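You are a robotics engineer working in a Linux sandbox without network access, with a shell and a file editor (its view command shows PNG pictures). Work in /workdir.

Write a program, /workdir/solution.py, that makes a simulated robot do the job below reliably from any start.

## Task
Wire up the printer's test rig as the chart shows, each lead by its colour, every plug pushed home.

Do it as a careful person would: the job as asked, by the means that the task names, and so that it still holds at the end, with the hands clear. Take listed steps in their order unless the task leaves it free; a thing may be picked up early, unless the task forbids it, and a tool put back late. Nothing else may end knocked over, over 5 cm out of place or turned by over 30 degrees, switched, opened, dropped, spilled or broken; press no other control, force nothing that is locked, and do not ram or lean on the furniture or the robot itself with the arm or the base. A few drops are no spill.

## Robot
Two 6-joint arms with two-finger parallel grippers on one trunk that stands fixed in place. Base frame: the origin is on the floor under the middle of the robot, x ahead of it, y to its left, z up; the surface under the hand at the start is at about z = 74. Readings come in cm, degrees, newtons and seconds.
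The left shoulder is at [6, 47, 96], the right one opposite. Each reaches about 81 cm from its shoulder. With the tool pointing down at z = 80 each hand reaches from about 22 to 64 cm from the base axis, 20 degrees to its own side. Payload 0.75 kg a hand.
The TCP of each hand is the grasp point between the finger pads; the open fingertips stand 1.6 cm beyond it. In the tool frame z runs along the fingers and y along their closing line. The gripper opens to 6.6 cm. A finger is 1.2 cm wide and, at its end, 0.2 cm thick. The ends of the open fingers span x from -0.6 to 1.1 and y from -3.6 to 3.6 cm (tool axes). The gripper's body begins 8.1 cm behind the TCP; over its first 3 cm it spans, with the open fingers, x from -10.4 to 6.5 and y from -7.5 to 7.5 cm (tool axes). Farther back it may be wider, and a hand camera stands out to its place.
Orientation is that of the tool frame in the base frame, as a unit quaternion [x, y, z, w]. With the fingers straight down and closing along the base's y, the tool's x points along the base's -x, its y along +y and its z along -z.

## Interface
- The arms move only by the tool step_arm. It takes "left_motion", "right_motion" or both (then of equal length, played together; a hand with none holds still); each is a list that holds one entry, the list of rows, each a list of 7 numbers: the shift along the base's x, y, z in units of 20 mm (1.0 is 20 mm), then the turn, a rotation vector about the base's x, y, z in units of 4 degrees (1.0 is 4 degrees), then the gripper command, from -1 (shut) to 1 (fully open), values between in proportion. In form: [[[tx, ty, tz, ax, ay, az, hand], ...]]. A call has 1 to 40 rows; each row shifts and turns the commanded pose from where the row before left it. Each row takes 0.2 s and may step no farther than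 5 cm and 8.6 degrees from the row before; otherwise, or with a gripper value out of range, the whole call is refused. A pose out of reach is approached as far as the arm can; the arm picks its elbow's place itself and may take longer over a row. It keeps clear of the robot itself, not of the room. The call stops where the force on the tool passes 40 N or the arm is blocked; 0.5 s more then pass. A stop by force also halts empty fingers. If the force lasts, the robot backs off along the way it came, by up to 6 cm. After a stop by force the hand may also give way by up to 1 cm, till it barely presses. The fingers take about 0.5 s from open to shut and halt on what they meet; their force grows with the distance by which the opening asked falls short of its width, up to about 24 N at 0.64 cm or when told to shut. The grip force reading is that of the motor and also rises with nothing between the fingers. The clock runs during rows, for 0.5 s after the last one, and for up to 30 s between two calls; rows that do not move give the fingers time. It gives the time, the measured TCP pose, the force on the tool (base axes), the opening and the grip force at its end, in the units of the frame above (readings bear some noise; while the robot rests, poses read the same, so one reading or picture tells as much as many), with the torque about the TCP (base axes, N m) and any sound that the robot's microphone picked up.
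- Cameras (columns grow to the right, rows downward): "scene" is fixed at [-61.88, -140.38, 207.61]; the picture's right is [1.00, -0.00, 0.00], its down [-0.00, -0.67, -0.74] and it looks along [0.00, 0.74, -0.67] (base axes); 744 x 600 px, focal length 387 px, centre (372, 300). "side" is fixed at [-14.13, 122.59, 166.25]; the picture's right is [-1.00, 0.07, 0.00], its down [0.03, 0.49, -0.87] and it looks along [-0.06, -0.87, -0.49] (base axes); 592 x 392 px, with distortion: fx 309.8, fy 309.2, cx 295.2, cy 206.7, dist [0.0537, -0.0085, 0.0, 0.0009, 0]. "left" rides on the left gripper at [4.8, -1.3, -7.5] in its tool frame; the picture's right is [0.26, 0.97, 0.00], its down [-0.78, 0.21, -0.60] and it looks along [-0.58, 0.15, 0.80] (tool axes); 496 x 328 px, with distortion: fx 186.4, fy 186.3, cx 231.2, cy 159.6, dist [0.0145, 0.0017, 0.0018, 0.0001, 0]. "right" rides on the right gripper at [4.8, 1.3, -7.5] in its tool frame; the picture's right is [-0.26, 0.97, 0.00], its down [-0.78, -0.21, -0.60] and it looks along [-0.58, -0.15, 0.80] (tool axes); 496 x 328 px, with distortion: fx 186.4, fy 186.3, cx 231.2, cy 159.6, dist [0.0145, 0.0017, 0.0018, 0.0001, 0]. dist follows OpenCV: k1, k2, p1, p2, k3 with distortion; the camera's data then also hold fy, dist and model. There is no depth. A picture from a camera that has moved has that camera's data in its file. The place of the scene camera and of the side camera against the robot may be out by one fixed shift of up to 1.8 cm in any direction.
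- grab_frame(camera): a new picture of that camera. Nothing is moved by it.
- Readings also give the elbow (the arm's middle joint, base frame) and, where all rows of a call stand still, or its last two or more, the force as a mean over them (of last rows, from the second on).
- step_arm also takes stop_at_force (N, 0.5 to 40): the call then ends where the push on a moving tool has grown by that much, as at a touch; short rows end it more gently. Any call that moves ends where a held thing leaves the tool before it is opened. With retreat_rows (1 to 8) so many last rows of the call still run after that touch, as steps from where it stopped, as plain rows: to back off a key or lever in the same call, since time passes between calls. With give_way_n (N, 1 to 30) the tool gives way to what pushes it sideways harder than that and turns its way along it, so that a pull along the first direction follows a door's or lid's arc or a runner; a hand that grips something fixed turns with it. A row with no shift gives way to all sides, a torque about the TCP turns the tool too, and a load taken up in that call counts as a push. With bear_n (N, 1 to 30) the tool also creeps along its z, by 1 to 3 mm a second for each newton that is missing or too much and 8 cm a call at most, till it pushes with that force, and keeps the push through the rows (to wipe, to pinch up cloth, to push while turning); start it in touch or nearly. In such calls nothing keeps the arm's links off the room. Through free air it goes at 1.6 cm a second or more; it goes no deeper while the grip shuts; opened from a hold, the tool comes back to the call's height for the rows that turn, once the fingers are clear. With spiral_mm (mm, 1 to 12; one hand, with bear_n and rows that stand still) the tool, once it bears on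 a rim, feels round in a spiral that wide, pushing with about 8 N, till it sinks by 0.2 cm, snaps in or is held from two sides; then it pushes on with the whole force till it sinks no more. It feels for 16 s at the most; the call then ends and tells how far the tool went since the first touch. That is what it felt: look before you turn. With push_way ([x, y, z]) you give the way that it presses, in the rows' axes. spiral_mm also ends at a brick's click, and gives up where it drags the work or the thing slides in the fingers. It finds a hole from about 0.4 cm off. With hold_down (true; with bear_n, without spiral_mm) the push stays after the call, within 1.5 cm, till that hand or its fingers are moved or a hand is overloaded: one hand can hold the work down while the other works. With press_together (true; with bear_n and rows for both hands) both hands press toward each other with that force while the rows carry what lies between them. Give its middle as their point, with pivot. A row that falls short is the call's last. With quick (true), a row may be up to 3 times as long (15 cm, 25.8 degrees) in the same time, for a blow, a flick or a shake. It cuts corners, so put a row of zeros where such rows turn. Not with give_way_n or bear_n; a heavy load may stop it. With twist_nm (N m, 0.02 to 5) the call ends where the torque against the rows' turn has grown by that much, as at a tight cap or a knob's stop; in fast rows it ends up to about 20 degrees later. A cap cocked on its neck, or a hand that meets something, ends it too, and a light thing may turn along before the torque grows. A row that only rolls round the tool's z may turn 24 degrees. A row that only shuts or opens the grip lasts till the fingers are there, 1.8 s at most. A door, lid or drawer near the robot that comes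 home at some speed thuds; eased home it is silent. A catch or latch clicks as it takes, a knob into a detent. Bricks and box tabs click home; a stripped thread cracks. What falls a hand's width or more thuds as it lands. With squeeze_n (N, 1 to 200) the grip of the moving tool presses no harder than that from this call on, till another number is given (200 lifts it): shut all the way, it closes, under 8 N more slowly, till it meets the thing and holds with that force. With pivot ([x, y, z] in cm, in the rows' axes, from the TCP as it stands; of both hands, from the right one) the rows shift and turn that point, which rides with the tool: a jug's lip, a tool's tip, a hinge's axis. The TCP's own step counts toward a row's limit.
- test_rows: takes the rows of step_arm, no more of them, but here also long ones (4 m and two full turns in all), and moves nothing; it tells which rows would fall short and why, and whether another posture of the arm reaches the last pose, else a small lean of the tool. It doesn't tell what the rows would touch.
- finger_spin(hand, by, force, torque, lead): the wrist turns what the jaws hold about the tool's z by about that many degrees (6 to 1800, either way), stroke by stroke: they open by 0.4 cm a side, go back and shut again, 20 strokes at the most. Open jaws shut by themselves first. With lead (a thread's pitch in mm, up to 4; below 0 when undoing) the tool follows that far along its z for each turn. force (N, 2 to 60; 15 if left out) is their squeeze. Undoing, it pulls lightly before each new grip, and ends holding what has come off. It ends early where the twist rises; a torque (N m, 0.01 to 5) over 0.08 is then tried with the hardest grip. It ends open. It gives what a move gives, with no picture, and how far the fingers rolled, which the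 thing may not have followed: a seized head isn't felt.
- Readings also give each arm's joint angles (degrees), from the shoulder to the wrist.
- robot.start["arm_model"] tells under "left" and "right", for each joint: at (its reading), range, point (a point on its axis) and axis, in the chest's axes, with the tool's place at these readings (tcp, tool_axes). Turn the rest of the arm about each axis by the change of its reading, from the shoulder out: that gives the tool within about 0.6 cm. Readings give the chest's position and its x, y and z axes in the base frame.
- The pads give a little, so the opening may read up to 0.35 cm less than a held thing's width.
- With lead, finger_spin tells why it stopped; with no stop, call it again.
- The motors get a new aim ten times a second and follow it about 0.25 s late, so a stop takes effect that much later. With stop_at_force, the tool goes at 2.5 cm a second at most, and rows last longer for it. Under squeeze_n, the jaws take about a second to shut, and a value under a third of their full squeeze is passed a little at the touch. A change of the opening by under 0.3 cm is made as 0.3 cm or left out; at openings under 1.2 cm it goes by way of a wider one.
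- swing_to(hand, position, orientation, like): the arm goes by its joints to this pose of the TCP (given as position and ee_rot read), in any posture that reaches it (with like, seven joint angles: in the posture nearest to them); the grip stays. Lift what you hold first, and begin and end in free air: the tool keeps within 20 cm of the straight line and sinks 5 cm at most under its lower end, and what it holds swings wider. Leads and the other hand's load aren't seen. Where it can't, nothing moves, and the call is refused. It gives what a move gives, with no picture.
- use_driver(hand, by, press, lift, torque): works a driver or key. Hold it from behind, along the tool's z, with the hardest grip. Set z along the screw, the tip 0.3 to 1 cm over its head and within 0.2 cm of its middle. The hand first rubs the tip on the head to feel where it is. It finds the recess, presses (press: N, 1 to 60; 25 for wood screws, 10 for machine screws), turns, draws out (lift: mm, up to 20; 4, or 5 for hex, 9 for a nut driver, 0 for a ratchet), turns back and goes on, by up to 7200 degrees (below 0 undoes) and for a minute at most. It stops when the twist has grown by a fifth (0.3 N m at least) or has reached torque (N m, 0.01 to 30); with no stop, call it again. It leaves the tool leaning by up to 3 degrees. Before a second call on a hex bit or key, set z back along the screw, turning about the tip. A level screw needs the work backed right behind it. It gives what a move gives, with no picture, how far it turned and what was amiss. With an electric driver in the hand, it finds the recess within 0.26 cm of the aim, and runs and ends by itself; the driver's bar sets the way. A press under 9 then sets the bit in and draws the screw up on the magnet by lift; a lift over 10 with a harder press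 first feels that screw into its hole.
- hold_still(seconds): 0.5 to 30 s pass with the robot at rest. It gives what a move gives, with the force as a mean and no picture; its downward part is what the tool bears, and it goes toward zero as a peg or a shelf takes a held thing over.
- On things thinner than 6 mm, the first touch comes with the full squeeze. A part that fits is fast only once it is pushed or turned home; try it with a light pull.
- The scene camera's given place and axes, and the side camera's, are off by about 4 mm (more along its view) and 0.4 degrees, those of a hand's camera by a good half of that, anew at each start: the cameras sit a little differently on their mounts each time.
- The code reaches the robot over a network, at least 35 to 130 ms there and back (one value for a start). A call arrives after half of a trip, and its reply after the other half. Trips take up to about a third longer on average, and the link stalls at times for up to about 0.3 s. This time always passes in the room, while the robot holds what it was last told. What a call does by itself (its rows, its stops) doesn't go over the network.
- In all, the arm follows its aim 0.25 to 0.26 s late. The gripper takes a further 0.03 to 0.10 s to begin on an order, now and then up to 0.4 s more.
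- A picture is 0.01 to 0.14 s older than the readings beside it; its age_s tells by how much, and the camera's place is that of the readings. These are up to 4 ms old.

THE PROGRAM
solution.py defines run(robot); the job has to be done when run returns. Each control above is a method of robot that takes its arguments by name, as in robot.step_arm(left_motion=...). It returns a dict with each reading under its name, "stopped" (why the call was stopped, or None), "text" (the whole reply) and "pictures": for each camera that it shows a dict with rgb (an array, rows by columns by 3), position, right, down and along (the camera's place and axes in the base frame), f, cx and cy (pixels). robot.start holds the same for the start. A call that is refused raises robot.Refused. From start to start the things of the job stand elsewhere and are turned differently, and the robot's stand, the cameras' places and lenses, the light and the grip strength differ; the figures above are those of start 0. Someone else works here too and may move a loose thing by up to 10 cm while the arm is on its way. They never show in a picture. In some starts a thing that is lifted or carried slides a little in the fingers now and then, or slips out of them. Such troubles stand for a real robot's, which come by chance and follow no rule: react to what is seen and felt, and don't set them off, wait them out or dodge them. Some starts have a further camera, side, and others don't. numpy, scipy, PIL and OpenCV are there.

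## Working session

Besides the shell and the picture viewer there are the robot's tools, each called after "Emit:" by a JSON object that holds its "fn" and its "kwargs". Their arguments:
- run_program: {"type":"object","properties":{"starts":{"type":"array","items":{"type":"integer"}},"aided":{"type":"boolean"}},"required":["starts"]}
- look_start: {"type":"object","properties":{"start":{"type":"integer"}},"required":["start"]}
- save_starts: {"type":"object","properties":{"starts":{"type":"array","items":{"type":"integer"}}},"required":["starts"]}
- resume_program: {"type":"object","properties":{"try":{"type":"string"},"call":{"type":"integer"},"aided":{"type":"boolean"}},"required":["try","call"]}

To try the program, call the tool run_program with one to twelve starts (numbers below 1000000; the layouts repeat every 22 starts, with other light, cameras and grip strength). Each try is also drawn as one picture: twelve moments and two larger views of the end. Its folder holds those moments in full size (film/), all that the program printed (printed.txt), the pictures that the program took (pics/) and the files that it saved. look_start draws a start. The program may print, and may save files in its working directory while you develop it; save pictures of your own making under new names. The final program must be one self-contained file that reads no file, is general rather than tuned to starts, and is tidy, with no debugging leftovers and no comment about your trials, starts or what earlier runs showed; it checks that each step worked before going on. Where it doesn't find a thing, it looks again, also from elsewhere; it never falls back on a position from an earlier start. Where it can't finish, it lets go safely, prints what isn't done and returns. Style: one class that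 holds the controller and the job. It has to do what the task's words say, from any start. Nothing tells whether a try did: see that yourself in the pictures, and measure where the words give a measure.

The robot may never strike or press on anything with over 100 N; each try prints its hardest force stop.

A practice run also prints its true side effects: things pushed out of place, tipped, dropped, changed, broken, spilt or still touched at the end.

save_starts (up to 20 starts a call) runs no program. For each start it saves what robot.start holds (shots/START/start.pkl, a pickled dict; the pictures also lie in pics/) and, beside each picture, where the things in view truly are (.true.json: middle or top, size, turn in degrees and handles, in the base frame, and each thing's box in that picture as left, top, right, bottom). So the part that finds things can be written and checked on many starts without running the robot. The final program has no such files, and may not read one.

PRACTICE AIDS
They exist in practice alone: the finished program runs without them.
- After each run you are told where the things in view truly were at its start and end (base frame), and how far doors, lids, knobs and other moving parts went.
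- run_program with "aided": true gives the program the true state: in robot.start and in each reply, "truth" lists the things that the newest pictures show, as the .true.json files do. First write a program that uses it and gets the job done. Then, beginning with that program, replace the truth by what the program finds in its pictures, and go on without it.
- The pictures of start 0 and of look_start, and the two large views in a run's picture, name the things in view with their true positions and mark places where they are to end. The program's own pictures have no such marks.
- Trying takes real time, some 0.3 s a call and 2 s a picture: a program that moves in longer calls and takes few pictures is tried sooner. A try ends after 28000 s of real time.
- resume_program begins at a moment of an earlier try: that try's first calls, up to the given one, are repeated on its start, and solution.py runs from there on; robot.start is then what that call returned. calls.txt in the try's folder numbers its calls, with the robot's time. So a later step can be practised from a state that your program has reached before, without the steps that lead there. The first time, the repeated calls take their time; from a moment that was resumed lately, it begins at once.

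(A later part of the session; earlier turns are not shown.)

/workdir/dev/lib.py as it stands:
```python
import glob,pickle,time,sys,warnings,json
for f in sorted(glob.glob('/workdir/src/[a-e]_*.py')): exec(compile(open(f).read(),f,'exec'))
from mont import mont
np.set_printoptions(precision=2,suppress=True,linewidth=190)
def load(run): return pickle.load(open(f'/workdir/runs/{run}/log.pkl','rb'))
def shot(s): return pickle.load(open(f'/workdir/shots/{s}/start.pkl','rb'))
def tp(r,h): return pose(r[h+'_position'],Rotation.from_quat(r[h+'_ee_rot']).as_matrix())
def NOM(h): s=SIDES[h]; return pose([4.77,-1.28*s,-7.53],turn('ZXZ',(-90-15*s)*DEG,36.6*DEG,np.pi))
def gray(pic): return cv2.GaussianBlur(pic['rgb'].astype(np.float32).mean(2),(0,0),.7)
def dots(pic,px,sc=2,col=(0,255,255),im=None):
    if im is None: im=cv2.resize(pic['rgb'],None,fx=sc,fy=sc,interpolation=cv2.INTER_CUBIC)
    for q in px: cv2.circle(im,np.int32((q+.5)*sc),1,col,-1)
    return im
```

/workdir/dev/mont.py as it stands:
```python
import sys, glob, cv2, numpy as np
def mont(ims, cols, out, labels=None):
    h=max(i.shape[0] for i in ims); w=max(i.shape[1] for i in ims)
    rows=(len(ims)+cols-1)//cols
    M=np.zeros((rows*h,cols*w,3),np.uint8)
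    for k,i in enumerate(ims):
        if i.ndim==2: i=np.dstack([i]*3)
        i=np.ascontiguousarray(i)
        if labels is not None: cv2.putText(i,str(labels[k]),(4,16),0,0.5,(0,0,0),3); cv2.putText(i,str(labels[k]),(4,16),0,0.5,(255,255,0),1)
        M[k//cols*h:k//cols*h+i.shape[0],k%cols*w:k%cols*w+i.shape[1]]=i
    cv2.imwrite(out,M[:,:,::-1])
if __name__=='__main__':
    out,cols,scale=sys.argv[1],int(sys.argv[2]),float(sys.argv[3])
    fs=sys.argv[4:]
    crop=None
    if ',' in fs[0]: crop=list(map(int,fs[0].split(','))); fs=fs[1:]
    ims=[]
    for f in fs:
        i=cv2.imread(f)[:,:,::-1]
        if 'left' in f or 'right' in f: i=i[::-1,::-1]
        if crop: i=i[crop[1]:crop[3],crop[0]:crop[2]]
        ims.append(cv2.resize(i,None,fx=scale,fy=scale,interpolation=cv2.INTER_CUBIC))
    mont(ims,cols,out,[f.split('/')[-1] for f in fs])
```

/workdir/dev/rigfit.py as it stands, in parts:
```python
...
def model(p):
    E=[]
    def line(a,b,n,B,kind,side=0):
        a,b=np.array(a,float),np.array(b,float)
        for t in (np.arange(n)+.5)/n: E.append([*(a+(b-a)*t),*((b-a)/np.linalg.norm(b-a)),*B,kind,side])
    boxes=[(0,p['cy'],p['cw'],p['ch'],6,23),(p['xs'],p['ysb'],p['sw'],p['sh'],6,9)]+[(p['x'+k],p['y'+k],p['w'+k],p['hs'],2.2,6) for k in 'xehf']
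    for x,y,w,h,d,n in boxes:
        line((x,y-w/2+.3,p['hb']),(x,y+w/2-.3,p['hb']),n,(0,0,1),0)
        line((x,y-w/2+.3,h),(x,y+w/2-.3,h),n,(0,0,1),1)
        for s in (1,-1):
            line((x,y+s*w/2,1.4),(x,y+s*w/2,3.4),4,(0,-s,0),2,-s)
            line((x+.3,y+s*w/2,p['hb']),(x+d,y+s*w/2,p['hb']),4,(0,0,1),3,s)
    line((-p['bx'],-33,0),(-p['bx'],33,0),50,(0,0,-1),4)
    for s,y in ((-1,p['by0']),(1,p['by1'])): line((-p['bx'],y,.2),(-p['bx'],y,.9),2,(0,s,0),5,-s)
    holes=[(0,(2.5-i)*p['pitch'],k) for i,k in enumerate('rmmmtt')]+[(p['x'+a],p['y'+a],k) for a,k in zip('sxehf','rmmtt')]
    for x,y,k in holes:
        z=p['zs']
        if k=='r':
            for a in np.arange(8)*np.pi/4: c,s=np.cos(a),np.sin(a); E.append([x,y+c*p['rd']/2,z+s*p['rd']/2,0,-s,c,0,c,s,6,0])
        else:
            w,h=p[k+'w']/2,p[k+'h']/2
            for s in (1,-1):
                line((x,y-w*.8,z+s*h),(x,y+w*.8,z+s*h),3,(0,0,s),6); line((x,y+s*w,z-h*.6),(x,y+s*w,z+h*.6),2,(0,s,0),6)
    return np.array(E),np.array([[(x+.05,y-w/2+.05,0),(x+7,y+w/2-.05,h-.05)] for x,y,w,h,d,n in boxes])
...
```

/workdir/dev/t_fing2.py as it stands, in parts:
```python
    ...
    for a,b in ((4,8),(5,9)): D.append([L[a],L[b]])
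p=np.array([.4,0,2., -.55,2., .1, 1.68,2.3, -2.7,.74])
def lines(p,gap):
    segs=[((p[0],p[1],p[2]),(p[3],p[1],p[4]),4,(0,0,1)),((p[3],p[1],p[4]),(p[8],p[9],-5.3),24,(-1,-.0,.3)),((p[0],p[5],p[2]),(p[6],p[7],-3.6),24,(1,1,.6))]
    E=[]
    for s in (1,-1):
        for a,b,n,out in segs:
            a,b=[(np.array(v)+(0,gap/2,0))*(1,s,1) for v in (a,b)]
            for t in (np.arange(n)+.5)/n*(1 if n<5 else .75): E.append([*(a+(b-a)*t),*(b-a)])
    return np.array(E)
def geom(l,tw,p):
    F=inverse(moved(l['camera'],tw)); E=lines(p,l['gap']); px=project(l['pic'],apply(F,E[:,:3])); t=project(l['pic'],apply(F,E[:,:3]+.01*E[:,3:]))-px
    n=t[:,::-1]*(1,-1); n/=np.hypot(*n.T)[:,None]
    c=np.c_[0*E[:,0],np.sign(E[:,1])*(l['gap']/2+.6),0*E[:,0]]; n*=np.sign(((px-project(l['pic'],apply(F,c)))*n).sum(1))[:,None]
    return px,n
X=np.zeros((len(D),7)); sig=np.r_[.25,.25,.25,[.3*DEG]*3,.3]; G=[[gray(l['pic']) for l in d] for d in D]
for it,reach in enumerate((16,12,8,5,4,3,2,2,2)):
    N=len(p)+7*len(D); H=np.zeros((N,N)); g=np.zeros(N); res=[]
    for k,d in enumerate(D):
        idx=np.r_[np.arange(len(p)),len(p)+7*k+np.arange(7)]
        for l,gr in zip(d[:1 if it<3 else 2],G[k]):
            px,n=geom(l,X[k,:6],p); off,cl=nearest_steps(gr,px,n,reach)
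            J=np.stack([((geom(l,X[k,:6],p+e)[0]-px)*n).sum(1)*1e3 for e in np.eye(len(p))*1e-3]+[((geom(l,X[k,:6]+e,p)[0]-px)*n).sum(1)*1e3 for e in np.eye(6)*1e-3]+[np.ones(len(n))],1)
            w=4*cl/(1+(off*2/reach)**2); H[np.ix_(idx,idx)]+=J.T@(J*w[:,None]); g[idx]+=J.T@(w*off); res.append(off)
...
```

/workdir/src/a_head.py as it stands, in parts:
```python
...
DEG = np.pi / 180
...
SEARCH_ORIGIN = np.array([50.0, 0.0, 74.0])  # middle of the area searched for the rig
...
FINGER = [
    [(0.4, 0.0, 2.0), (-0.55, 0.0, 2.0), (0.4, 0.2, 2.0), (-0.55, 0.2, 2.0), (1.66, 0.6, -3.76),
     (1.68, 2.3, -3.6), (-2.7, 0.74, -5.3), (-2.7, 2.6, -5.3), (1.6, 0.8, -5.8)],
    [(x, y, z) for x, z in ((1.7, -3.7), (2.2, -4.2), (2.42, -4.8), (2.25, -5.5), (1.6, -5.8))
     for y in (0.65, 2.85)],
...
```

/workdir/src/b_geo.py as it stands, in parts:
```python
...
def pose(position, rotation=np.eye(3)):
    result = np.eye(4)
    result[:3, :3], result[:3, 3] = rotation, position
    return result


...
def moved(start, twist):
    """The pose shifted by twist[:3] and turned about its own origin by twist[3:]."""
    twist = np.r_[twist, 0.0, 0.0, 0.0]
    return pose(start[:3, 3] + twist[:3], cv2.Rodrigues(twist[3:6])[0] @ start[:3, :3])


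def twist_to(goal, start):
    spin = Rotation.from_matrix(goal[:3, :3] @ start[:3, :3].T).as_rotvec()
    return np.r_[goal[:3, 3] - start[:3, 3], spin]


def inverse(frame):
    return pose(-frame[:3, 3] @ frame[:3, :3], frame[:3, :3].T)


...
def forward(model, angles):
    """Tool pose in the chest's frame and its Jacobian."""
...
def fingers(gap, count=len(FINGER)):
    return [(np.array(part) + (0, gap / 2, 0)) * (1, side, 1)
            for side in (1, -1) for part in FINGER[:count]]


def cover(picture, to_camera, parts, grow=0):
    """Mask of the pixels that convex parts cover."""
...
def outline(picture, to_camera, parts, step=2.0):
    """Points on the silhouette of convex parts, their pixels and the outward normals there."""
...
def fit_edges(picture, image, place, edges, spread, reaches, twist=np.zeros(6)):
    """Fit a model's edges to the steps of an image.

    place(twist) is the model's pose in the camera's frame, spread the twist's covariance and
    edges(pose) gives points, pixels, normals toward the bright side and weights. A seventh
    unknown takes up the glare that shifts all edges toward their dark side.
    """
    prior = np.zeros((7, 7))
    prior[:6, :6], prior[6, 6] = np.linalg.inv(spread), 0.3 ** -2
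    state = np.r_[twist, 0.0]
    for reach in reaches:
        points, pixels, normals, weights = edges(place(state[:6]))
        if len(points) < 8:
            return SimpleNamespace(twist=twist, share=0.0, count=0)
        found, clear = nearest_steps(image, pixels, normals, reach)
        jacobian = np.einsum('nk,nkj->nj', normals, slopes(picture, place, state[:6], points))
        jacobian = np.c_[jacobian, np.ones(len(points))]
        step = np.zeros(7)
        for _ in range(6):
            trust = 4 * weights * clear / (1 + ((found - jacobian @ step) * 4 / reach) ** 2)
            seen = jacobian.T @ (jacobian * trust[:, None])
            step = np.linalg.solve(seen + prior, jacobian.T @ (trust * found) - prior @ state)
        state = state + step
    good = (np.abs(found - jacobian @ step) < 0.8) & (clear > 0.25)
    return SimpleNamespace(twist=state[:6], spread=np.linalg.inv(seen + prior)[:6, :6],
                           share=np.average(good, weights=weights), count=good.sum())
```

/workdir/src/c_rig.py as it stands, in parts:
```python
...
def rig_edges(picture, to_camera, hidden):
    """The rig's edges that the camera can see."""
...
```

```bash
cd /workdir/dev && python3 - <<'E'
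s=open('t_fing2.py').read()
s=s.replace("p=np.array([.4,0,2., -.55,2., .1, 1.68,2.3, -2.7,.74])","p=np.array([.78,0,1.6,-.18,1.6,.21,1.83,2.47,-2.72,.71])")
s=s.replace("F=inverse(moved(l['camera'],tw)); E=lines(p,l['gap'])","F=inverse(moved(l['camera'],tw[:6])); E=lines(p,l['gap']+tw[6]*(l['gap']<5))")
s=s.replace("7*","8*").replace("len(D),7","len(D),8").replace("arange(7)","arange(8)").replace("-1,7","-1,8").replace("X[k,:6]","X[k,:7]").replace("np.eye(6)","np.eye(7)").replace("[.3*DEG]*3,.3]","[.3*DEG]*3,.1,.3]").replace("57,1]","57,1,1]")
s=s.replace("print(np.median(res,0)); print(X*[1,1,1,57,57,57,1,1])","print(np.c_[X*[1,1,1,57,57,57,1,1],[[l['gap'] for l in d] for d in D],np.median(np.abs(res),1).reshape(-1,2),[d[0]['pic']['f'] for d in D],[d[0]['camera'][:3,3] for d in D]])").replace("(16,12,8,5,4,3,2,2,2)","(16,12,8,12,8,5,4,3,2,2,2,2,2)")
open('t_fing3.py','w').write(s)
E
python3 t_fing3.py | tail -32
```

```text
2 0.145 [ 0.77 -0.    1.64 -0.2   1.63  0.22  1.83  2.47 -2.83  0.76]
2 0.132 [ 0.77  0.    1.64 -0.19  1.63  0.21  1.83  2.47 -2.79  0.74]
2 0.12 [ 0.78  0.    1.64 -0.19  1.64  0.21  1.84  2.47 -2.75  0.72]
[[ -0.14   0.03  -0.19  -0.18  -0.33  -0.15  -0.     0.14   2.39   6.57   0.15   0.14 186.4    4.72  -1.22  -7.54]
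 [  0.21   0.04  -0.25  -0.07  -0.08  -0.29   0.03  -0.05   2.39   6.61   0.13   0.14 186.4    4.79   1.34  -7.52]
 [  0.09   0.25   0.15  -0.22  -0.04  -0.13   0.01  -0.24   2.39   6.57   0.13   0.09 186.4    4.77  -1.34  -7.62]
 [ -0.34   0.03   0.29   0.09  -0.07  -0.11  -0.    -0.44   2.39   6.55   0.17   0.16 186.4    4.71   1.17  -7.5 ]
 [ -0.19  -0.05   0.23  -0.2    0.16  -0.15  -0.04  -0.     2.38   6.59   0.14   0.09 186.4    4.82  -1.23  -7.61]
 [  0.15   0.21  -0.28  -0.38  -0.08  -0.29   0.03  -0.16   2.45   6.59   0.14   0.15 186.4    4.83   1.22  -7.53]
 [  0.26  -0.1   -0.09  -0.31   0.1   -0.18  -0.02   0.46   2.44   6.61   0.09   0.16 186.4    4.79  -1.24  -7.57]
 [  0.27  -0.17  -0.18  -0.33  -0.02  -0.22   0.05  -1.03   2.44   6.58   0.24   0.27 186.4    4.82   1.28  -7.51]
 [ -0.14  -0.03   0.16   0.     0.03  -0.03   0.01  -0.56   2.42   6.59   0.09   0.18 186.4    4.75  -1.33  -7.57]
 [ -0.07   0.14   0.1   -0.09  -0.13   0.12  -0.01  -0.35   2.42   6.59   0.13   0.13 186.4    4.67   1.23  -7.54]
 [  0.26  -0.08  -0.17   0.17   0.07  -0.03   0.02  -0.19   2.37   6.6    0.09   0.17 186.4    4.73  -1.29  -7.54]
 [  0.14   0.11  -0.25  -0.09  -0.27   0.21  -0.     0.41   2.4    6.6    0.08   0.09 186.4    4.73   1.3   -7.5 ]
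 [ -0.21  -0.04   0.06  -0.21  -0.06   0.11  -0.01  -0.04   2.41   6.61   0.1    0.09 186.4    4.8   -1.23  -7.59]
 [ -0.17  -0.04  -0.11  -0.34  -0.31  -0.3    0.06  -0.56   2.36   6.61   0.31   0.26 186.4    4.83   1.22  -7.52]
 [  0.14  -0.09  -0.16  -0.36   0.34  -0.26   0.02  -0.8    2.43   6.6    0.08   0.11 186.4    4.74  -1.3   -7.6 ]
 [ -0.06  -0.08   0.07   0.05   0.18  -0.16   0.    -0.1    2.42   6.58   0.14   0.18 186.4    4.72   1.32  -7.5 ]
 [  0.12  -0.07  -0.02  -0.31   0.16  -0.1    0.    -0.27   2.37   6.57   0.09   0.08 186.4    4.85  -1.24  -7.6 ]
 [ -0.12   0.03   0.24  -0.01   0.12  -0.07  -0.01   0.05   2.37   6.57   0.09   0.14 186.4    4.81   1.2   -7.52]
 [  0.02  -0.1   -0.09  -0.07   0.01  -0.02  -0.01  -0.07   2.41   6.55   0.08   0.12 186.4    4.71  -1.28  -7.57]
 [ -0.08  -0.01   0.33   0.26  -0.05   0.09   0.    -0.28   2.41   6.58   0.11   0.09 186.4    4.77   1.31  -7.51]
 [ -0.04   0.02  -0.01  -0.33   0.01   0.    -0.01  -0.54   2.37   6.59   0.1    0.12 186.4    4.86  -1.28  -7.58]
 [  0.09   0.12  -0.16   0.11   0.12  -0.14  -0.01  -0.1    2.35   6.59   0.11   0.08 186.4    4.77   1.19  -7.52]
 [  0.13   0.13   0.18  -0.21   0.01  -0.16   0.01  -0.26   2.39   6.59   0.1    0.09 186.4    4.7   -1.27  -7.56]
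 [ -0.1   -0.08   0.08   0.06  -0.11  -0.07  -0.01  -0.31   2.45   6.59   0.18   0.27 186.4    4.71   1.28  -7.53]
 [  0.07  -0.03  -0.33  -0.11   0.07   0.02   0.    -0.09   2.4    6.6    0.1    0.08 186.4    4.82  -1.25  -7.54]
 [ -0.07   0.08   0.17  -0.04   0.13   0.14  -0.02  -0.23   2.4    6.56   0.11   0.13 186.4    4.81   1.19  -7.47]
 [  0.17  -0.09  -0.17  -0.37   0.03  -0.2    0.01  -0.28   2.45   6.6    0.07   0.11 186.4    4.73  -1.25  -7.58]
 [ -0.4    0.11   0.4    0.14   0.03  -0.02   0.    -0.45   2.43   6.6    0.1    0.09 186.4    4.78   1.3   -7.52]]
[0.18 0.1  0.2  0.18 0.15 0.13 0.02 0.31]
```

```bash
cd /workdir/dev && sed -i 's/off,cl=nearest_steps(gr,px,n,reach)/off,cl=nearest_steps(gr,px+n*X[k,7],n,reach)/' t_fing3.py && sed -i "s/l\['gap'\]+tw\[6\]\*(l\['gap'\]<5)/(2.4+tw[6] if l['gap']<5 else 6.6)/" t_fing3.py && python3 t_fing3.py | tail -30 | cut -c1-100 | sed -n '1,9p;30p'; sed -i 's/found, clear = nearest_steps(image, pixels, normals, reach)/found, clear = nearest_steps(image, pixels + normals * state[6], normals, reach)/' ../src/b_geo.py; python3 - <<'E'
from lib import *
L=load('011_start8'); st=pickle.load(open('/workdir/runs/011_start8/start.pkl','rb'))
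for l in L[:14]:
    if l['cam']!='right': continue
    p=l['pic']; C=pose(p['position'],Rotation.from_matrix(np.transpose([p['right'],p['down'],p['along']])).as_matrix()); X=inverse(tp(l['read'],'right'))@C
    print(list(p['position']),list(p['along']),l['read']['right_position'],X[:3,3],Rotation.from_matrix(X[:3,:3]).as_euler('ZXZ',degrees=True),p.get('age_s'))
E
```

```text
2 0.104 [ 0.78 -0.01  1.67 -0.21  1.67  0.22  1.83  2.5  -2.79  0.72]
[[ -0.14   0.03  -0.2   -0.19  -0.33  -0.15  -0.    -0.04   2.39   6.57   0.09   0.07 186.4    4.72 
 [  0.19   0.03  -0.2   -0.08  -0.07  -0.31   0.01  -0.18   2.39   6.61   0.11   0.14 186.4    4.79 
 [  0.09   0.25   0.13  -0.23  -0.01  -0.12   0.01  -0.22   2.39   6.57   0.1    0.08 186.4    4.77 
 [ -0.32   0.04   0.22   0.07  -0.1   -0.13  -0.    -0.19   2.39   6.55   0.17   0.14 186.4    4.71 
 [ -0.19  -0.05   0.25  -0.23   0.18  -0.14  -0.06  -0.15   2.38   6.59   0.15   0.08 186.4    4.82 
 [  0.15   0.21  -0.28  -0.36  -0.1   -0.29   0.08  -0.19   2.45   6.59   0.14   0.13 186.4    4.83 
 [  0.23  -0.1   -0.02  -0.34   0.11  -0.18   0.02  -0.07   2.44   6.61   0.09   0.11 186.4    4.79 
 [  0.29  -0.15  -0.25  -0.27  -0.05  -0.2    0.07  -0.41   2.44   6.58   0.27   0.2  186.4    4.82 
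[0.17 0.1  0.19 0.18 0.15 0.13 0.03 0.09]
[np.float64(28.64), np.float64(-14.05), np.float64(99.11)] [np.float64(0.8322), np.float64(-0.1505), np.float64(-0.5337)] [35.85, -15.33, 93.87] [ 4.79  1.3  -7.51] [-75.15  36.78 179.93] 0.091
[np.float64(33.61), np.float64(-14.78), np.float64(91.3)] [np.float64(0.8098), np.float64(-0.1623), np.float64(-0.5637)] [40.61, -16.19, 85.84] [ 4.79  1.33 -7.49] [-75.06  36.68 179.91] 0.117
[np.float64(36.19), np.float64(-22.53), np.float64(89.93)] [np.float64(0.265), np.float64(-0.1592), np.float64(-0.951)] [38.12, -23.9, 81.23] [ 4.8   1.33 -7.52] [-75.01  36.58 179.86] 0.098
[np.float64(31.17), np.float64(-3.39), np.float64(94.84)] [np.float64(0.6468), np.float64(-0.1554), np.float64(-0.7466)] [36.58, -4.7, 87.79] [ 4.75  1.31 -7.51] [-74.81  36.7  179.8 ] 0.11
[np.float64(31.53), np.float64(-15.55), np.float64(95.44)] [np.float64(0.6429), np.float64(-0.1589), np.float64(-0.7493)] [36.96, -16.89, 88.36] [ 4.8   1.3  -7.53] [-75.    36.61 179.89] 0.096
[np.float64(31.57), np.float64(-28.68), np.float64(95.74)] [np.float64(0.6437), np.float64(-0.1498), np.float64(-0.7506)] [37.02, -29.94, 88.65] [ 4.81  1.28 -7.53] [ -75.21   36.55 -179.99] 0.091
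```

```bash
cd /workdir && python3 - <<'E'
s=open('src/a_head.py').read()
s=s.replace("""    [(0.4, 0.0, 2.0), (-0.55, 0.0, 2.0), (0.4, 0.2, 2.0), (-0.55, 0.2, 2.0), (1.66, 0.6, -3.76),
     (1.68, 2.3, -3.6), (-2.7, 0.74, -5.3), (-2.7, 2.6, -5.3), (1.6, 0.8, -5.8)],""","""    [(0.78, 0.0, 1.64), (-0.2, 0.0, 1.64), (0.78, 0.21, 1.64), (-0.2, 0.21, 1.64),
     (1.83, 0.6, -3.6), (1.83, 2.48, -3.6), (-2.77, 0.72, -5.3), (-2.7, 2.6, -5.3)],""")
s=s.replace("((1.7, -3.7), (2.2, -4.2), (2.42, -4.8), (2.25, -5.5), (1.6, -5.8))","((1.8, -3.8), (2.35, -4.3), (2.55, -4.9), (2.35, -5.6), (1.6, -5.9))")
open('src/a_head.py','w').write(s)
s=open('src/c_rig.py').read()
s+='''

def fit_mount(picture, grey, camera, gap):
    """The camera's true pose in the tool frame, from the outline of the fingers, or None."""
    def edges(to_camera):
        found = outline(picture, to_camera, fingers(gap, 1))
        near_tip = found[0][:, 2] > -2.2
        return *(column[near_tip] for column in found), np.ones(near_tip.sum())

    spread = np.diag(np.r_[np.full(3, 0.25), np.full(3, 0.3 * DEG)] ** 2)
    fit = max((fit_edges(picture, grey, lambda twist: inverse(moved(camera, twist)), edges, spread,
                         (12, 8, 5, 3, 2, 2), np.array([x, y, 0, 0, 0, 0]))
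               for x, y in product((0, -0.35, 0.35), repeat=2)), key=lambda fit: fit.share)
    return moved(camera, fit.twist) if fit.share > 0.65 else None
'''
open('src/c_rig.py','w').write(s)
E
cd dev && cat > t_err.py <<'E'
from lib import *
import os
out={}; CAL={}
for d in sorted(glob.glob('/workdir/runs/01[01]*')):
    r=os.path.basename(d); L=load(r); st=pickle.load(open(d+'/start.pkl','rb')); ch=pose(st['chest position'],np.transpose(st['chest axes']))
    O=SEARCH_ORIGIN-L[-1]['error'][:3]; O=np.r_[np.round((O[:2]-[53.1,2])/5)*5+[53.1,2],74]
    for h,i in (('left',4),('right',5)):
        X=fit_mount(L[i]['pic'],gray(L[i]['pic']),L[i]['camera'],2.4); X2=fit_mount(L[i+4]['pic'],gray(L[i+4]['pic']),L[i]['camera'],6.6)
        print(r,h,O,None if X is None or X2 is None else twist_to(X,X2)[:3]); X=X2 if X2 is not None else X; V=[]
        for k,l in enumerate(L):
            if l['cam']!=h: continue
            T=l['tool']@l['camera']@inverse(X); pic=l['pic']; hid=cover(pic,inverse(X),fingers(l['gap']),4); S=np.diag(np.r_[.6,.6,.6,[2*DEG]*3]**2)
            f=fit_edges(pic,gray(pic),lambda t:inverse(moved(T,t)@X),lambda F:rig_edges(pic,F,hid),S,(4,3,2,2,2))
            CAL[r,k]=(X,T,O)
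            if f.share>.75 and f.count>25:
                R,J=forward(st['arm_model'][h],l['q']); R=moved(ch@R,-O); V.append(dict(k=k,q=l['q'],R=R,J=J,e=twist_to(moved(T,f.twist),R),P=f.spread))
        out[r,h]=V
pickle.dump(out,open('err.pkl','wb')); pickle.dump(CAL,open('cal.pkl','wb'))
for key in list(out)[:3]:
    for v in out[key]: print(key[1][0],v['k'],(v['q']/DEG).round(0),v['e']*[1,1,1,57,57,57],np.sqrt(np.diag(v['P']))*[1,1,1,57,57,57],np.linalg.solve(v['J'],v['e'])/DEG)
E
python3 t_err.py
```

```text
010_start1 left [48.1 -8.  74. ] [-0.01 -0.    0.01]
010_start1 right [48.1 -8.  74. ] [-0.01 -0.02 -0.04]
010_start10 left [53.1 -3.  74. ] [ 0.01  0.01 -0.06]
010_start10 right [53.1 -3.  74. ] [ 0.    0.02 -0.04]
010_start11 left [53.1 12.  74. ] [ 0.07 -0.02 -0.19]
010_start11 right [53.1 12.  74. ] [-0.07 -0.08  0.12]
010_start13 left [53.1  2.  74. ] [-0.04  0.02  0.03]
010_start13 right [53.1  2.  74. ] [-0.14 -0.28  0.43]
010_start19 left [53.1  2.  74. ] [-0.01  0.06 -0.  ]
010_start19 right [53.1  2.  74. ] [ 0.   -0.02 -0.06]
010_start7 left [53.1 12.  74. ] [ 0.05  0.07 -0.13]
010_start7 right [53.1 12.  74. ] [-0.01 -0.   -0.02]
011_start12 left [48.1 -3.  74. ] [ 0.02 -0.02 -0.07]
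011_start12 right [48.1 -3.  74. ] [-0.06 -0.23  0.23]
011_start14 left [53.1 12.  74. ] [-0.04  0.06  0.06]
011_start14 right [53.1 12.  74. ] [-0.06 -0.01  0.11]
011_start17 left [53.1  2.  74. ] [ 0.02  0.01 -0.04]
011_start17 right [53.1  2.  74. ] [ 0.04  0.03 -0.15]
011_start18 left [53.1  2.  74. ] [-0.02  0.03  0.  ]
011_start18 right [53.1  2.  74. ] [-0.01 -0.01 -0.03]
011_start2 left [48.1  7.  74. ] [ 0.05  0.02 -0.15]
011_start2 right [48.1  7.  74. ] [ 0.08  0.04 -0.18]
011_start4 left [53.1  7.  74. ] [ 0.02 -0.   -0.08]
011_start4 right [53.1  7.  74. ] [-0.01  0.21 -0.08]
011_start6 left [53.1  2.  74. ] [-0.    0.03  0.  ]
011_start6 right [53.1  2.  74. ] [ 0.01  0.02 -0.05]
011_start8 left [53.1  2.  74. ] [-0.03  0.06  0.06]
011_start8 right [53.1  2.  74. ] [ 0.   -0.02 -0.03]
l 1 [ 55.  10. 103. -21.  56.  65.] [ 0.45  0.06  0.54 -1.87  3.17  0.15] [0.11 0.07 0.08 0.13 0.3  0.1 ] [-2.34 -0.14 -1.78  5.28  0.81 -4.88]
l 2 [ 54.  17. 110. -28.  43.  71.] [ 0.41  0.19  0.49 -2.29  3.79  0.22] [0.18 0.17 0.13 0.36 0.51 0.42] [-2.77 -0.83 -1.11  7.59 -0.16 -7.74]
l 6 [ 40.   3. 123.  -7.  50.  43.] [ 0.29 -0.08  0.68 -2.33  2.51  0.6 ] [0.52 0.45 0.24 1.02 0.99 0.99] [-2.31 -0.21 -1.61  4.8   1.81 -4.69]
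l 8 [ 55.  19. 101.  -9.  58.  59.] [ 0.16 -0.24  0.63 -2.12  2.87  0.78] [0.16 0.22 0.14 0.43 0.55 0.45] [-1.7  -0.27 -1.33  4.4   1.09 -3.32]
l 10 [62. 37. 71. -9. 71. 65.] [ 0.26 -0.05  0.88 -2.25  3.72  0.03] [0.14 0.2  0.14 0.39 0.51 0.41] [-1.91 -0.57 -1.18  4.74  0.97 -3.51]
l 13 [ 58.  33. 104. -43.  51. 117.] [-0.27  0.32  0.46 -1.94  3.98  0.03] [0.14 0.3  0.25 0.55 1.27 1.02] [-1.71 -2.1   0.72  5.42 -1.61 -5.74]
l 14 [ 58.  42.  85. -40.  54. 103.] [-0.09 -0.12  0.22 -1.    4.23  1.59] [0.04 0.09 0.08 0.26 0.57 0.45] [-1.23 -0.03 -2.37  6.52  1.48 -5.08]
l 15 [ 59.  49.  70. -37.  59.  95.] [-0.1  -0.05  0.24 -1.38  4.38  0.76] [0.03 0.05 0.05 0.2  0.43 0.29] [-1.3  -0.32 -1.72  6.07  0.88 -4.68]
r 0 [ 55.  10. 103. -22.  56.  66.] [ 1.03 -0.58  0.38 -0.66  3.85 -0.49] [0.08 0.04 0.06 0.07 0.26 0.04] [-3.01  1.19 -3.52  5.08  3.43 -6.13]
r 3 [ 55.  18. 111. -28.  41.  73.] [ 0.78 -0.7   0.41 -0.79  3.77 -0.76] [0.07 0.04 0.08 0.07 0.4  0.07] [-2.73  0.21 -2.59  6.92  3.12 -8.04]
r 5 [ 35.  26. 106.  11.  62.  28.] [ 0.5  -0.03  0.78  0.21  4.38 -0.88] [0.15 0.16 0.1  0.48 0.57 0.49] [-1.81  1.68 -3.94  2.11  6.12 -1.52]
r 7 [58. 22. 94. -8. 58. 61.] [ 0.83 -0.58  0.66 -0.49  3.64 -0.29] [0.14 0.22 0.12 0.45 0.48 0.46] [-2.58  0.6  -2.81  3.95  4.07 -4.6 ]
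r 9 [ 47.   8. 116.  -8.  51.  51.] [ 0.55 -0.5   0.51 -0.26  3.55 -0.45] [0.15 0.21 0.14 0.43 0.51 0.44] [-2.55  0.76 -2.66  3.86  4.08 -4.75]
r 11 [ 26.  -6. 133.  -4.  45.  29.] [ 0.46 -0.22  0.58  0.32  3.73 -0.43] [0.17 0.27 0.16 0.57 0.62 0.54] [-2.23  1.51 -3.52  3.44  5.02 -4.22]
r 16 [ 61.  49.  75. -38.  49.  89.] [ 0.61 -0.76  0.14 -0.92  3.84 -0.88] [0.02 0.01 0.05 0.04 0.42 0.04] [-1.9   0.02 -1.95  6.05  2.06 -6.33]
r 17 [ 59.  41.  88. -42.  44.  92.] [ 0.5  -0.81  0.21 -0.59  3.54 -0.78] [0.03 0.02 0.06 0.04 0.45 0.06] [-1.91 -0.41 -1.23  6.21  1.27 -6.62]
r 18 [ 56.  35.  98. -41.  52. 115.] [ 0.5  -0.76  0.39 -1.07  4.15 -1.28] [0.04 0.04 0.06 0.12 0.41 0.18] [-2.18 -0.05 -2.36  5.84  2.59 -7.13]
r 19 [ 50.  26. 111. -29.  41. 105.] [ 0.38 -0.66  0.51 -0.76  4.08 -0.97] [0.05 0.07 0.08 0.15 0.46 0.22] [-2.28 -0.08 -2.39  6.8   3.6  -7.88]
r 20 [ 23.  16. 130. -11.  15.  22.] [ 0.25 -0.47  0.23  0.04  3.9  -0.88] [0.19 0.05 0.09 0.31 0.62 0.43] [ -1.72   0.27  -2.83  11.39   5.71 -11.55]
r 21 [ 14.  16. 130.  -4.  14.   6.] [ 0.32 -0.37  0.08  0.29  3.69 -0.62] [0.25 0.13 0.08 0.84 1.25 0.99] [-1.41  0.73 -3.09  7.29  5.77 -7.5 ]
l 1 [ 55.  10. 103. -21.  56.  64.] [ 0.46 -0.61  0.88  0.94  0.31 -5.64] [0.14 0.08 0.13 0.11 0.4  0.1 ] [-0.54  0.17 -2.15  1.61  0.72 -7.61]
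l 2 [ 47.  22. 103. -22.  44.  66.] [ 0.14 -0.65  0.61  0.89  0.52 -5.65] [0.09 0.06 0.11 0.14 0.47 0.14] [-0.02 -0.12 -1.34  1.82  0.58 -7.35]
l 4 [29. 32. 94. 11. 71. 30.] [ 0.13 -0.3   0.2  -0.91 -0.46 -4.38] [0.26 0.22 0.1  0.63 0.87 0.76] [ 0.55  0.11 -0.79 -0.6   0.48 -3.62]
l 6 [ 30.   7. 116.  -3.  52.  36.] [ 0.5  -0.52  0.57  0.81 -0.06 -4.93] [0.34 0.4  0.17 0.85 0.79 0.87] [ 0.52  0.61 -2.13 -0.38  1.7  -4.32]
l 8 [45. 21. 97. -4. 60. 52.] [ 0.26 -0.46  0.42 -0.08 -0.62 -5.44] [0.14 0.16 0.15 0.32 0.52 0.34] [ 0.24  0.   -0.88 -0.14  0.05 -5.19]
l 10 [54. 38. 68. -4. 73. 60.] [ 0.36 -0.57  0.42 -0.16 -0.26 -5.15] [0.14 0.22 0.13 0.44 0.5  0.47] [ 0.02  0.75 -2.17  0.08  0.8  -5.24]
l 12 [ 38.  19. 121.  -4.  23.  16.] [-0.25 -0.38  0.62  0.34 -1.14 -5.64] [0.35 0.22 0.21 0.53 1.06 0.85] [ 0.4  -1.17  0.47  1.26 -0.2  -6.48]
l 13 [ 48.  19. 128. -59.   8.  76.] [-0.71 -0.49  0.62  0.51  0.2  -6.7 ] [0.09 0.25 0.31 0.2  0.92 0.53] [ -0.36  -1.49   0.46  16.39  -2.36 -22.69]
l 14 [ 42.  34. 101. -14.  20.  26.] [-0.22 -0.64  0.49  0.89 -0.71 -5.53] [0.03 0.08 0.08 0.17 0.5  0.31] [ 0.17 -0.44 -0.38  4.11  0.12 -9.26]
l 15 [ 50.  35.  96. -26.  24.  45.] [-0.27 -0.77  0.61  1.06 -0.02 -5.43] [0.04 0.07 0.1  0.14 0.56 0.28] [ 0.12 -0.42 -0.92  4.96  0.41 -9.92]
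```

```bash
cd /workdir; ls; ls src dev; cat src/a_head.py src/b_geo.py
```

```text
__pycache__
dev
pics
runs
shots
solution.py
src
start0
v
dev:
V.pkl
base.py
cal.pkl
ctl.py
e1.py
e2.py
e3.py
e4.py
e5.py
e6.py
e7.py
e8.py
err.pkl
fing.py
fing2.py
fing3.py
geo.py
joint.py
kin.py
kin2.py
lay.py
lib.py
mk.sh
mont.py
par.json
reach.py
rigfit.py
rough.py
sag.pkl
showlog.py
spy.py
stiff.py
stiff2.py
t_err.py
t_fing.py
t_fing2.py
t_fing3.py
t_sag.py
t_sag2.py
t_start.py

src:
a_head.py
b_geo.py
c_rig.py
f_cls.py
"""Wire up the printer's test rig: every lead into the two sockets that the chart gives it.

Lengths are in cm and angles in radians unless a name says degrees. Poses are 4 x 4 matrices.
The rig frame has its origin on the bench under the middle of the controller's front, with x
into the rig, y to the left and z up. A plug's frame sits in the middle of its body, with x
toward its metal tip. A twist is a shift and a rotation vector, both in the parent's axes.
"""
from itertools import product
from types import SimpleNamespace

import cv2
import numpy as np
from scipy.spatial.transform import Rotation

DEG = np.pi / 180
SIDES = {'left': 1, 'right': -1}

# The rig: place along its front and shape of each socket, and the boxes on its plank.
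SOCKETS = {
    '24 V SUPPLY': (28.0, 'round'), 'X MOTOR': (18.0, 'flat'), 'POWER': (8.5, 'round'),
    'X': (5.1, 'flat'), 'Y': (1.7, 'flat'), 'E': (-1.7, 'flat'), 'HEAT': (-5.1, 'tall'),
    'FAN PORT': (-8.5, 'tall'), 'E MOTOR': (-16.0, 'flat'), 'HEATER': (-23.0, 'tall'),
    'FAN': (-30.0, 'tall')}
CHART = {
    'black': ('24 V SUPPLY', 'POWER'), 'blue': ('X MOTOR', 'X'), 'green': ('E', 'E MOTOR'),
    'red': ('HEAT', 'HEATER'), 'yellow': ('FAN PORT', 'FAN')}
HOLES = {'round': (0.66, 0.66), 'flat': (1.38, 0.62), 'tall': (1.35, 0.97)}
BOXES = [(0.0, 21.87, 5.86, 6.0), (28.0, 8.92, 5.84, 6.0)] + [
    (y, 4.9, 5.24, 2.2) for y in (18.0, -16.0, -23.0, -30.0)]  # middle, width, top, depth
PLANK_TOP, PLANK_END, SOCKET_HEIGHT = 1.31, 33.5, 3.42
SEARCH_ORIGIN = np.array([50.0, 0.0, 74.0])  # middle of the area searched for the rig

# The arms: joints that exist, their stiffness (N m / rad) and their dead band from friction.
JOINTS = [0, 1, 3, 4, 5, 6]
STIFFNESS = np.array([58.0, 300.0, 260.0, 52.0, 118.0, 20.0])
DEAD_BAND = np.array([0.2, 0.68, 0.5, 0.15, 0.15, 0.2]) * DEG

# One finger as convex parts in the tool frame, with y counted outward from its pad.
FINGER = [
    [(0.78, 0.0, 1.64), (-0.2, 0.0, 1.64), (0.78, 0.21, 1.64), (-0.2, 0.21, 1.64),
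     (1.83, 0.6, -3.6), (1.83, 2.48, -3.6), (-2.77, 0.72, -5.3), (-2.7, 2.6, -5.3)],
    [(x, y, z) for x, z in ((1.8, -3.8), (2.35, -4.3), (2.55, -4.9), (2.35, -5.6), (1.6, -5.9))
     for y in (0.65, 2.85)],
    [(x, y, z) for x, z in ((1.6, -5.7), (1.6, -7.6), (-2.6, -5.7), (-2.0, -8.0))
     for y in (0.78, 2.7)]]
DRIFT = np.r_[np.full(3, 0.12), np.full(3, 0.4 * DEG)]
Setback = RuntimeError


# ---------------------------------------------------------------- poses and arm kinematics

def pose(position, rotation=np.eye(3)):
    result = np.eye(4)
    result[:3, :3], result[:3, 3] = rotation, position
    return result


def turn(axes, *angles):
    return Rotation.from_euler(axes, angles if len(angles) > 1 else angles[0]).as_matrix()


def moved(start, twist):
    """The pose shifted by twist[:3] and turned about its own origin by twist[3:]."""
    twist = np.r_[twist, 0.0, 0.0, 0.0]
    return pose(start[:3, 3] + twist[:3], cv2.Rodrigues(twist[3:6])[0] @ start[:3, :3])


def twist_to(goal, start):
    spin = Rotation.from_matrix(goal[:3, :3] @ start[:3, :3].T).as_rotvec()
    return np.r_[goal[:3, 3] - start[:3, 3], spin]


def inverse(frame):
    return pose(-frame[:3, 3] @ frame[:3, :3], frame[:3, :3].T)


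def apply(frame, points):
    return np.asarray(points, float) @ frame[:3, :3].T + frame[:3, 3]


def hand_pose(position, pitch, yaw=0.0):
    """Fingers down, then tipped forward by pitch, closing across the direction yaw."""
    return pose(position, turn('ZY', yaw, np.pi - pitch))


def forward(model, angles):
    """Tool pose in the chest's frame and its Jacobian."""
    frame, points, axes = np.eye(4), [], []
    for joint, angle in zip(JOINTS, angles):
        point, axis = np.array(model['point'][joint]), np.array(model['axis'][joint])
        points.append(apply(frame, point))
        axes.append(frame[:3, :3] @ axis)
        spin = cv2.Rodrigues(axis * (angle - model['at'][joint] * DEG))[0]
        frame = frame @ pose(point - spin @ point, spin)
    frame = frame @ pose(model['tcp'], np.transpose(model['tool_axes']))
    return frame, np.c_[np.cross(axes, frame[:3, 3] - points), axes].T


def solve_joints(model, goal, angles):
    """Joint angles for a tool pose, found from the given ones, and whether they reach it."""
    for _ in range(40):
        tool, jacobian = forward(model, angles)
        step = np.linalg.lstsq(jacobian, twist_to(goal, tool), rcond=None)[0]
        size = np.abs(step).max()
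        if size < 1e-5:
            return angles, True
        angles = angles + step * min(1.0, 0.25 / size)
    return angles, False


# ---------------------------------------------------------------- cameras and edge fitting

def project(picture, points):
    """Pixels of points that are given in the camera's frame."""
    depth = np.maximum(points[..., 2], 0.3)
    x, y = points[..., 0] / depth, points[..., 1] / depth
    k1, k2, p1, p2, k3 = picture.get('dist', np.zeros(5))
    r = np.minimum(x * x + y * y, 4.0)
    gain = 1 + r * (k1 + r * (k2 + r * k3))
    u = x * gain + 2 * p1 * x * y + p2 * (r + 2 * x * x)
    v = y * gain + 2 * p2 * x * y + p1 * (r + 2 * y * y)
    return np.stack([picture['f'] * u + picture['cx'],
                     picture.get('fy', picture['f']) * v + picture['cy']], -1)


def sample(image, pixels, outside=None):
    pixels = pixels.astype(np.float32)
    border = cv2.BORDER_REPLICATE if outside is None else cv2.BORDER_CONSTANT
    return cv2.remap(image, pixels[..., 0], pixels[..., 1], cv2.INTER_LINEAR,
                     borderMode=border, borderValue=outside or 0)


def fingers(gap, count=len(FINGER)):
    return [(np.array(part) + (0, gap / 2, 0)) * (1, side, 1)
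            for side in (1, -1) for part in FINGER[:count]]


def cover(picture, to_camera, parts, grow=0):
    """Mask of the pixels that convex parts cover."""
    mask = np.zeros(picture['rgb'].shape[:2], np.uint8)
    for part in parts:
        pixels = np.rint(project(picture, apply(to_camera, part))).astype(np.int32)
        cv2.fillConvexPoly(mask, cv2.convexHull(pixels), 1)
    return cv2.dilate(mask, cv2.getStructuringElement(cv2.MORPH_ELLIPSE, (2 * grow + 1,) * 2))


def in_sight(hidden, pixels):
    size = np.array(hidden.shape[::-1])
    column, row = np.clip(np.rint(pixels), 0, size - 1).astype(int).T
    return ((pixels > 4) & (pixels < size - 5)).all(-1) & (hidden[row, column].T == 0)


def outline(picture, to_camera, parts, step=2.0):
    """Points on the silhouette of convex parts, their pixels and the outward normals there."""
    rings = []
    for part in parts:
        pixels = project(picture, apply(to_camera, part))
        order = cv2.convexHull(pixels.astype(np.float32), returnPoints=False)[:, 0]
        order = np.r_[order, order[0]]
        along = np.diff(pixels[order], axis=0)
        length = np.hypot(*along.T) + 1e-9
        rings.append((part[order], pixels[order[:-1]], along[:, ::-1] * (1, -1) / length[:, None],
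                      np.r_[0, np.cumsum(length)]))
    found = []
    for ring in rings:
        corners, _, normals, arc = ring
        at = np.arange(step / 2, arc[-1], step)
        points = np.stack([np.interp(at, arc, column) for column in corners.T], 1)
        pixels = project(picture, apply(to_camera, points))
        keep = np.ones(len(at), bool)
        for other in rings:
            if other is not ring:
                keep &= ((pixels[:, None] - other[1]) * other[2]).sum(2).max(1) > 1.0
        found.append((points[keep], pixels[keep], normals[np.searchsorted(arc, at) - 1][keep]))
    return [np.concatenate(column) for column in zip(*found)]


def nearest_steps(image, pixels, normals, reach):
    """How far along each normal the image steps up, and how clear that step is (0 to 1)."""
    places = np.arange(-reach - 1.5, reach + 1.6, 0.5)
    values = sample(image, pixels[:, None] + normals[:, None] * places[:, None])
    rise = values[:, 4:] - values[:, :-4]
    share = (rise / (values[:, 4:] + values[:, :-4] + 20))[:, 1:-1]
    places = places[3:-3]
    peak = (rise[:, 1:-1] >= rise[:, 2:]) & (rise[:, 1:-1] > rise[:, :-2])
    score = peak * share * np.exp(-0.5 * (places / reach) ** 2)
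    best, rows = score.argmax(1), np.arange(len(pixels))
    before, middle, after = (rise[rows, best + k] for k in range(3))
    fine = 0.25 * (after - before) / np.maximum(2 * middle - before - after, 1e-3)
    return places[best] + np.clip(fine, -0.3, 0.3), np.clip((score.max(1) - 0.02) / 0.08, 0, 1)


def slopes(picture, place, twist, points):
    """Change of the points' pixels with each of the twist's six parts."""
    pixels = project(picture, apply(place(twist), points))
    return np.stack([project(picture, apply(place(twist + step), points)) - pixels
                     for step in np.eye(6) * 1e-3], -1) * 1e3


def fit_edges(picture, image, place, edges, spread, reaches, twist=np.zeros(6)):
    """Fit a model's edges to the steps of an image.

    place(twist) is the model's pose in the camera's frame, spread the twist's covariance and
    edges(pose) gives points, pixels, normals toward the bright side and weights. A seventh
    unknown takes up the glare that shifts all edges toward their dark side.
    """
    prior = np.zeros((7, 7))
    prior[:6, :6], prior[6, 6] = np.linalg.inv(spread), 0.3 ** -2
    state = np.r_[twist, 0.0]
    for reach in reaches:
        points, pixels, normals, weights = edges(place(state[:6]))
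        if len(points) < 8:
            return SimpleNamespace(twist=twist, share=0.0, count=0)
        found, clear = nearest_steps(image, pixels + normals * state[6], normals, reach)
        jacobian = np.einsum('nk,nkj->nj', normals, slopes(picture, place, state[:6], points))
        jacobian = np.c_[jacobian, np.ones(len(points))]
        step = np.zeros(7)
        for _ in range(6):
            trust = 4 * weights * clear / (1 + ((found - jacobian @ step) * 4 / reach) ** 2)
            seen = jacobian.T @ (jacobian * trust[:, None])
            step = np.linalg.solve(seen + prior, jacobian.T @ (trust * found) - prior @ state)
        state = state + step
    good = (np.abs(found - jacobian @ step) < 0.8) & (clear > 0.25)
    return SimpleNamespace(twist=state[:6], spread=np.linalg.inv(seen + prior)[:6, :6],
                           share=np.average(good, weights=weights), count=good.sum())
```

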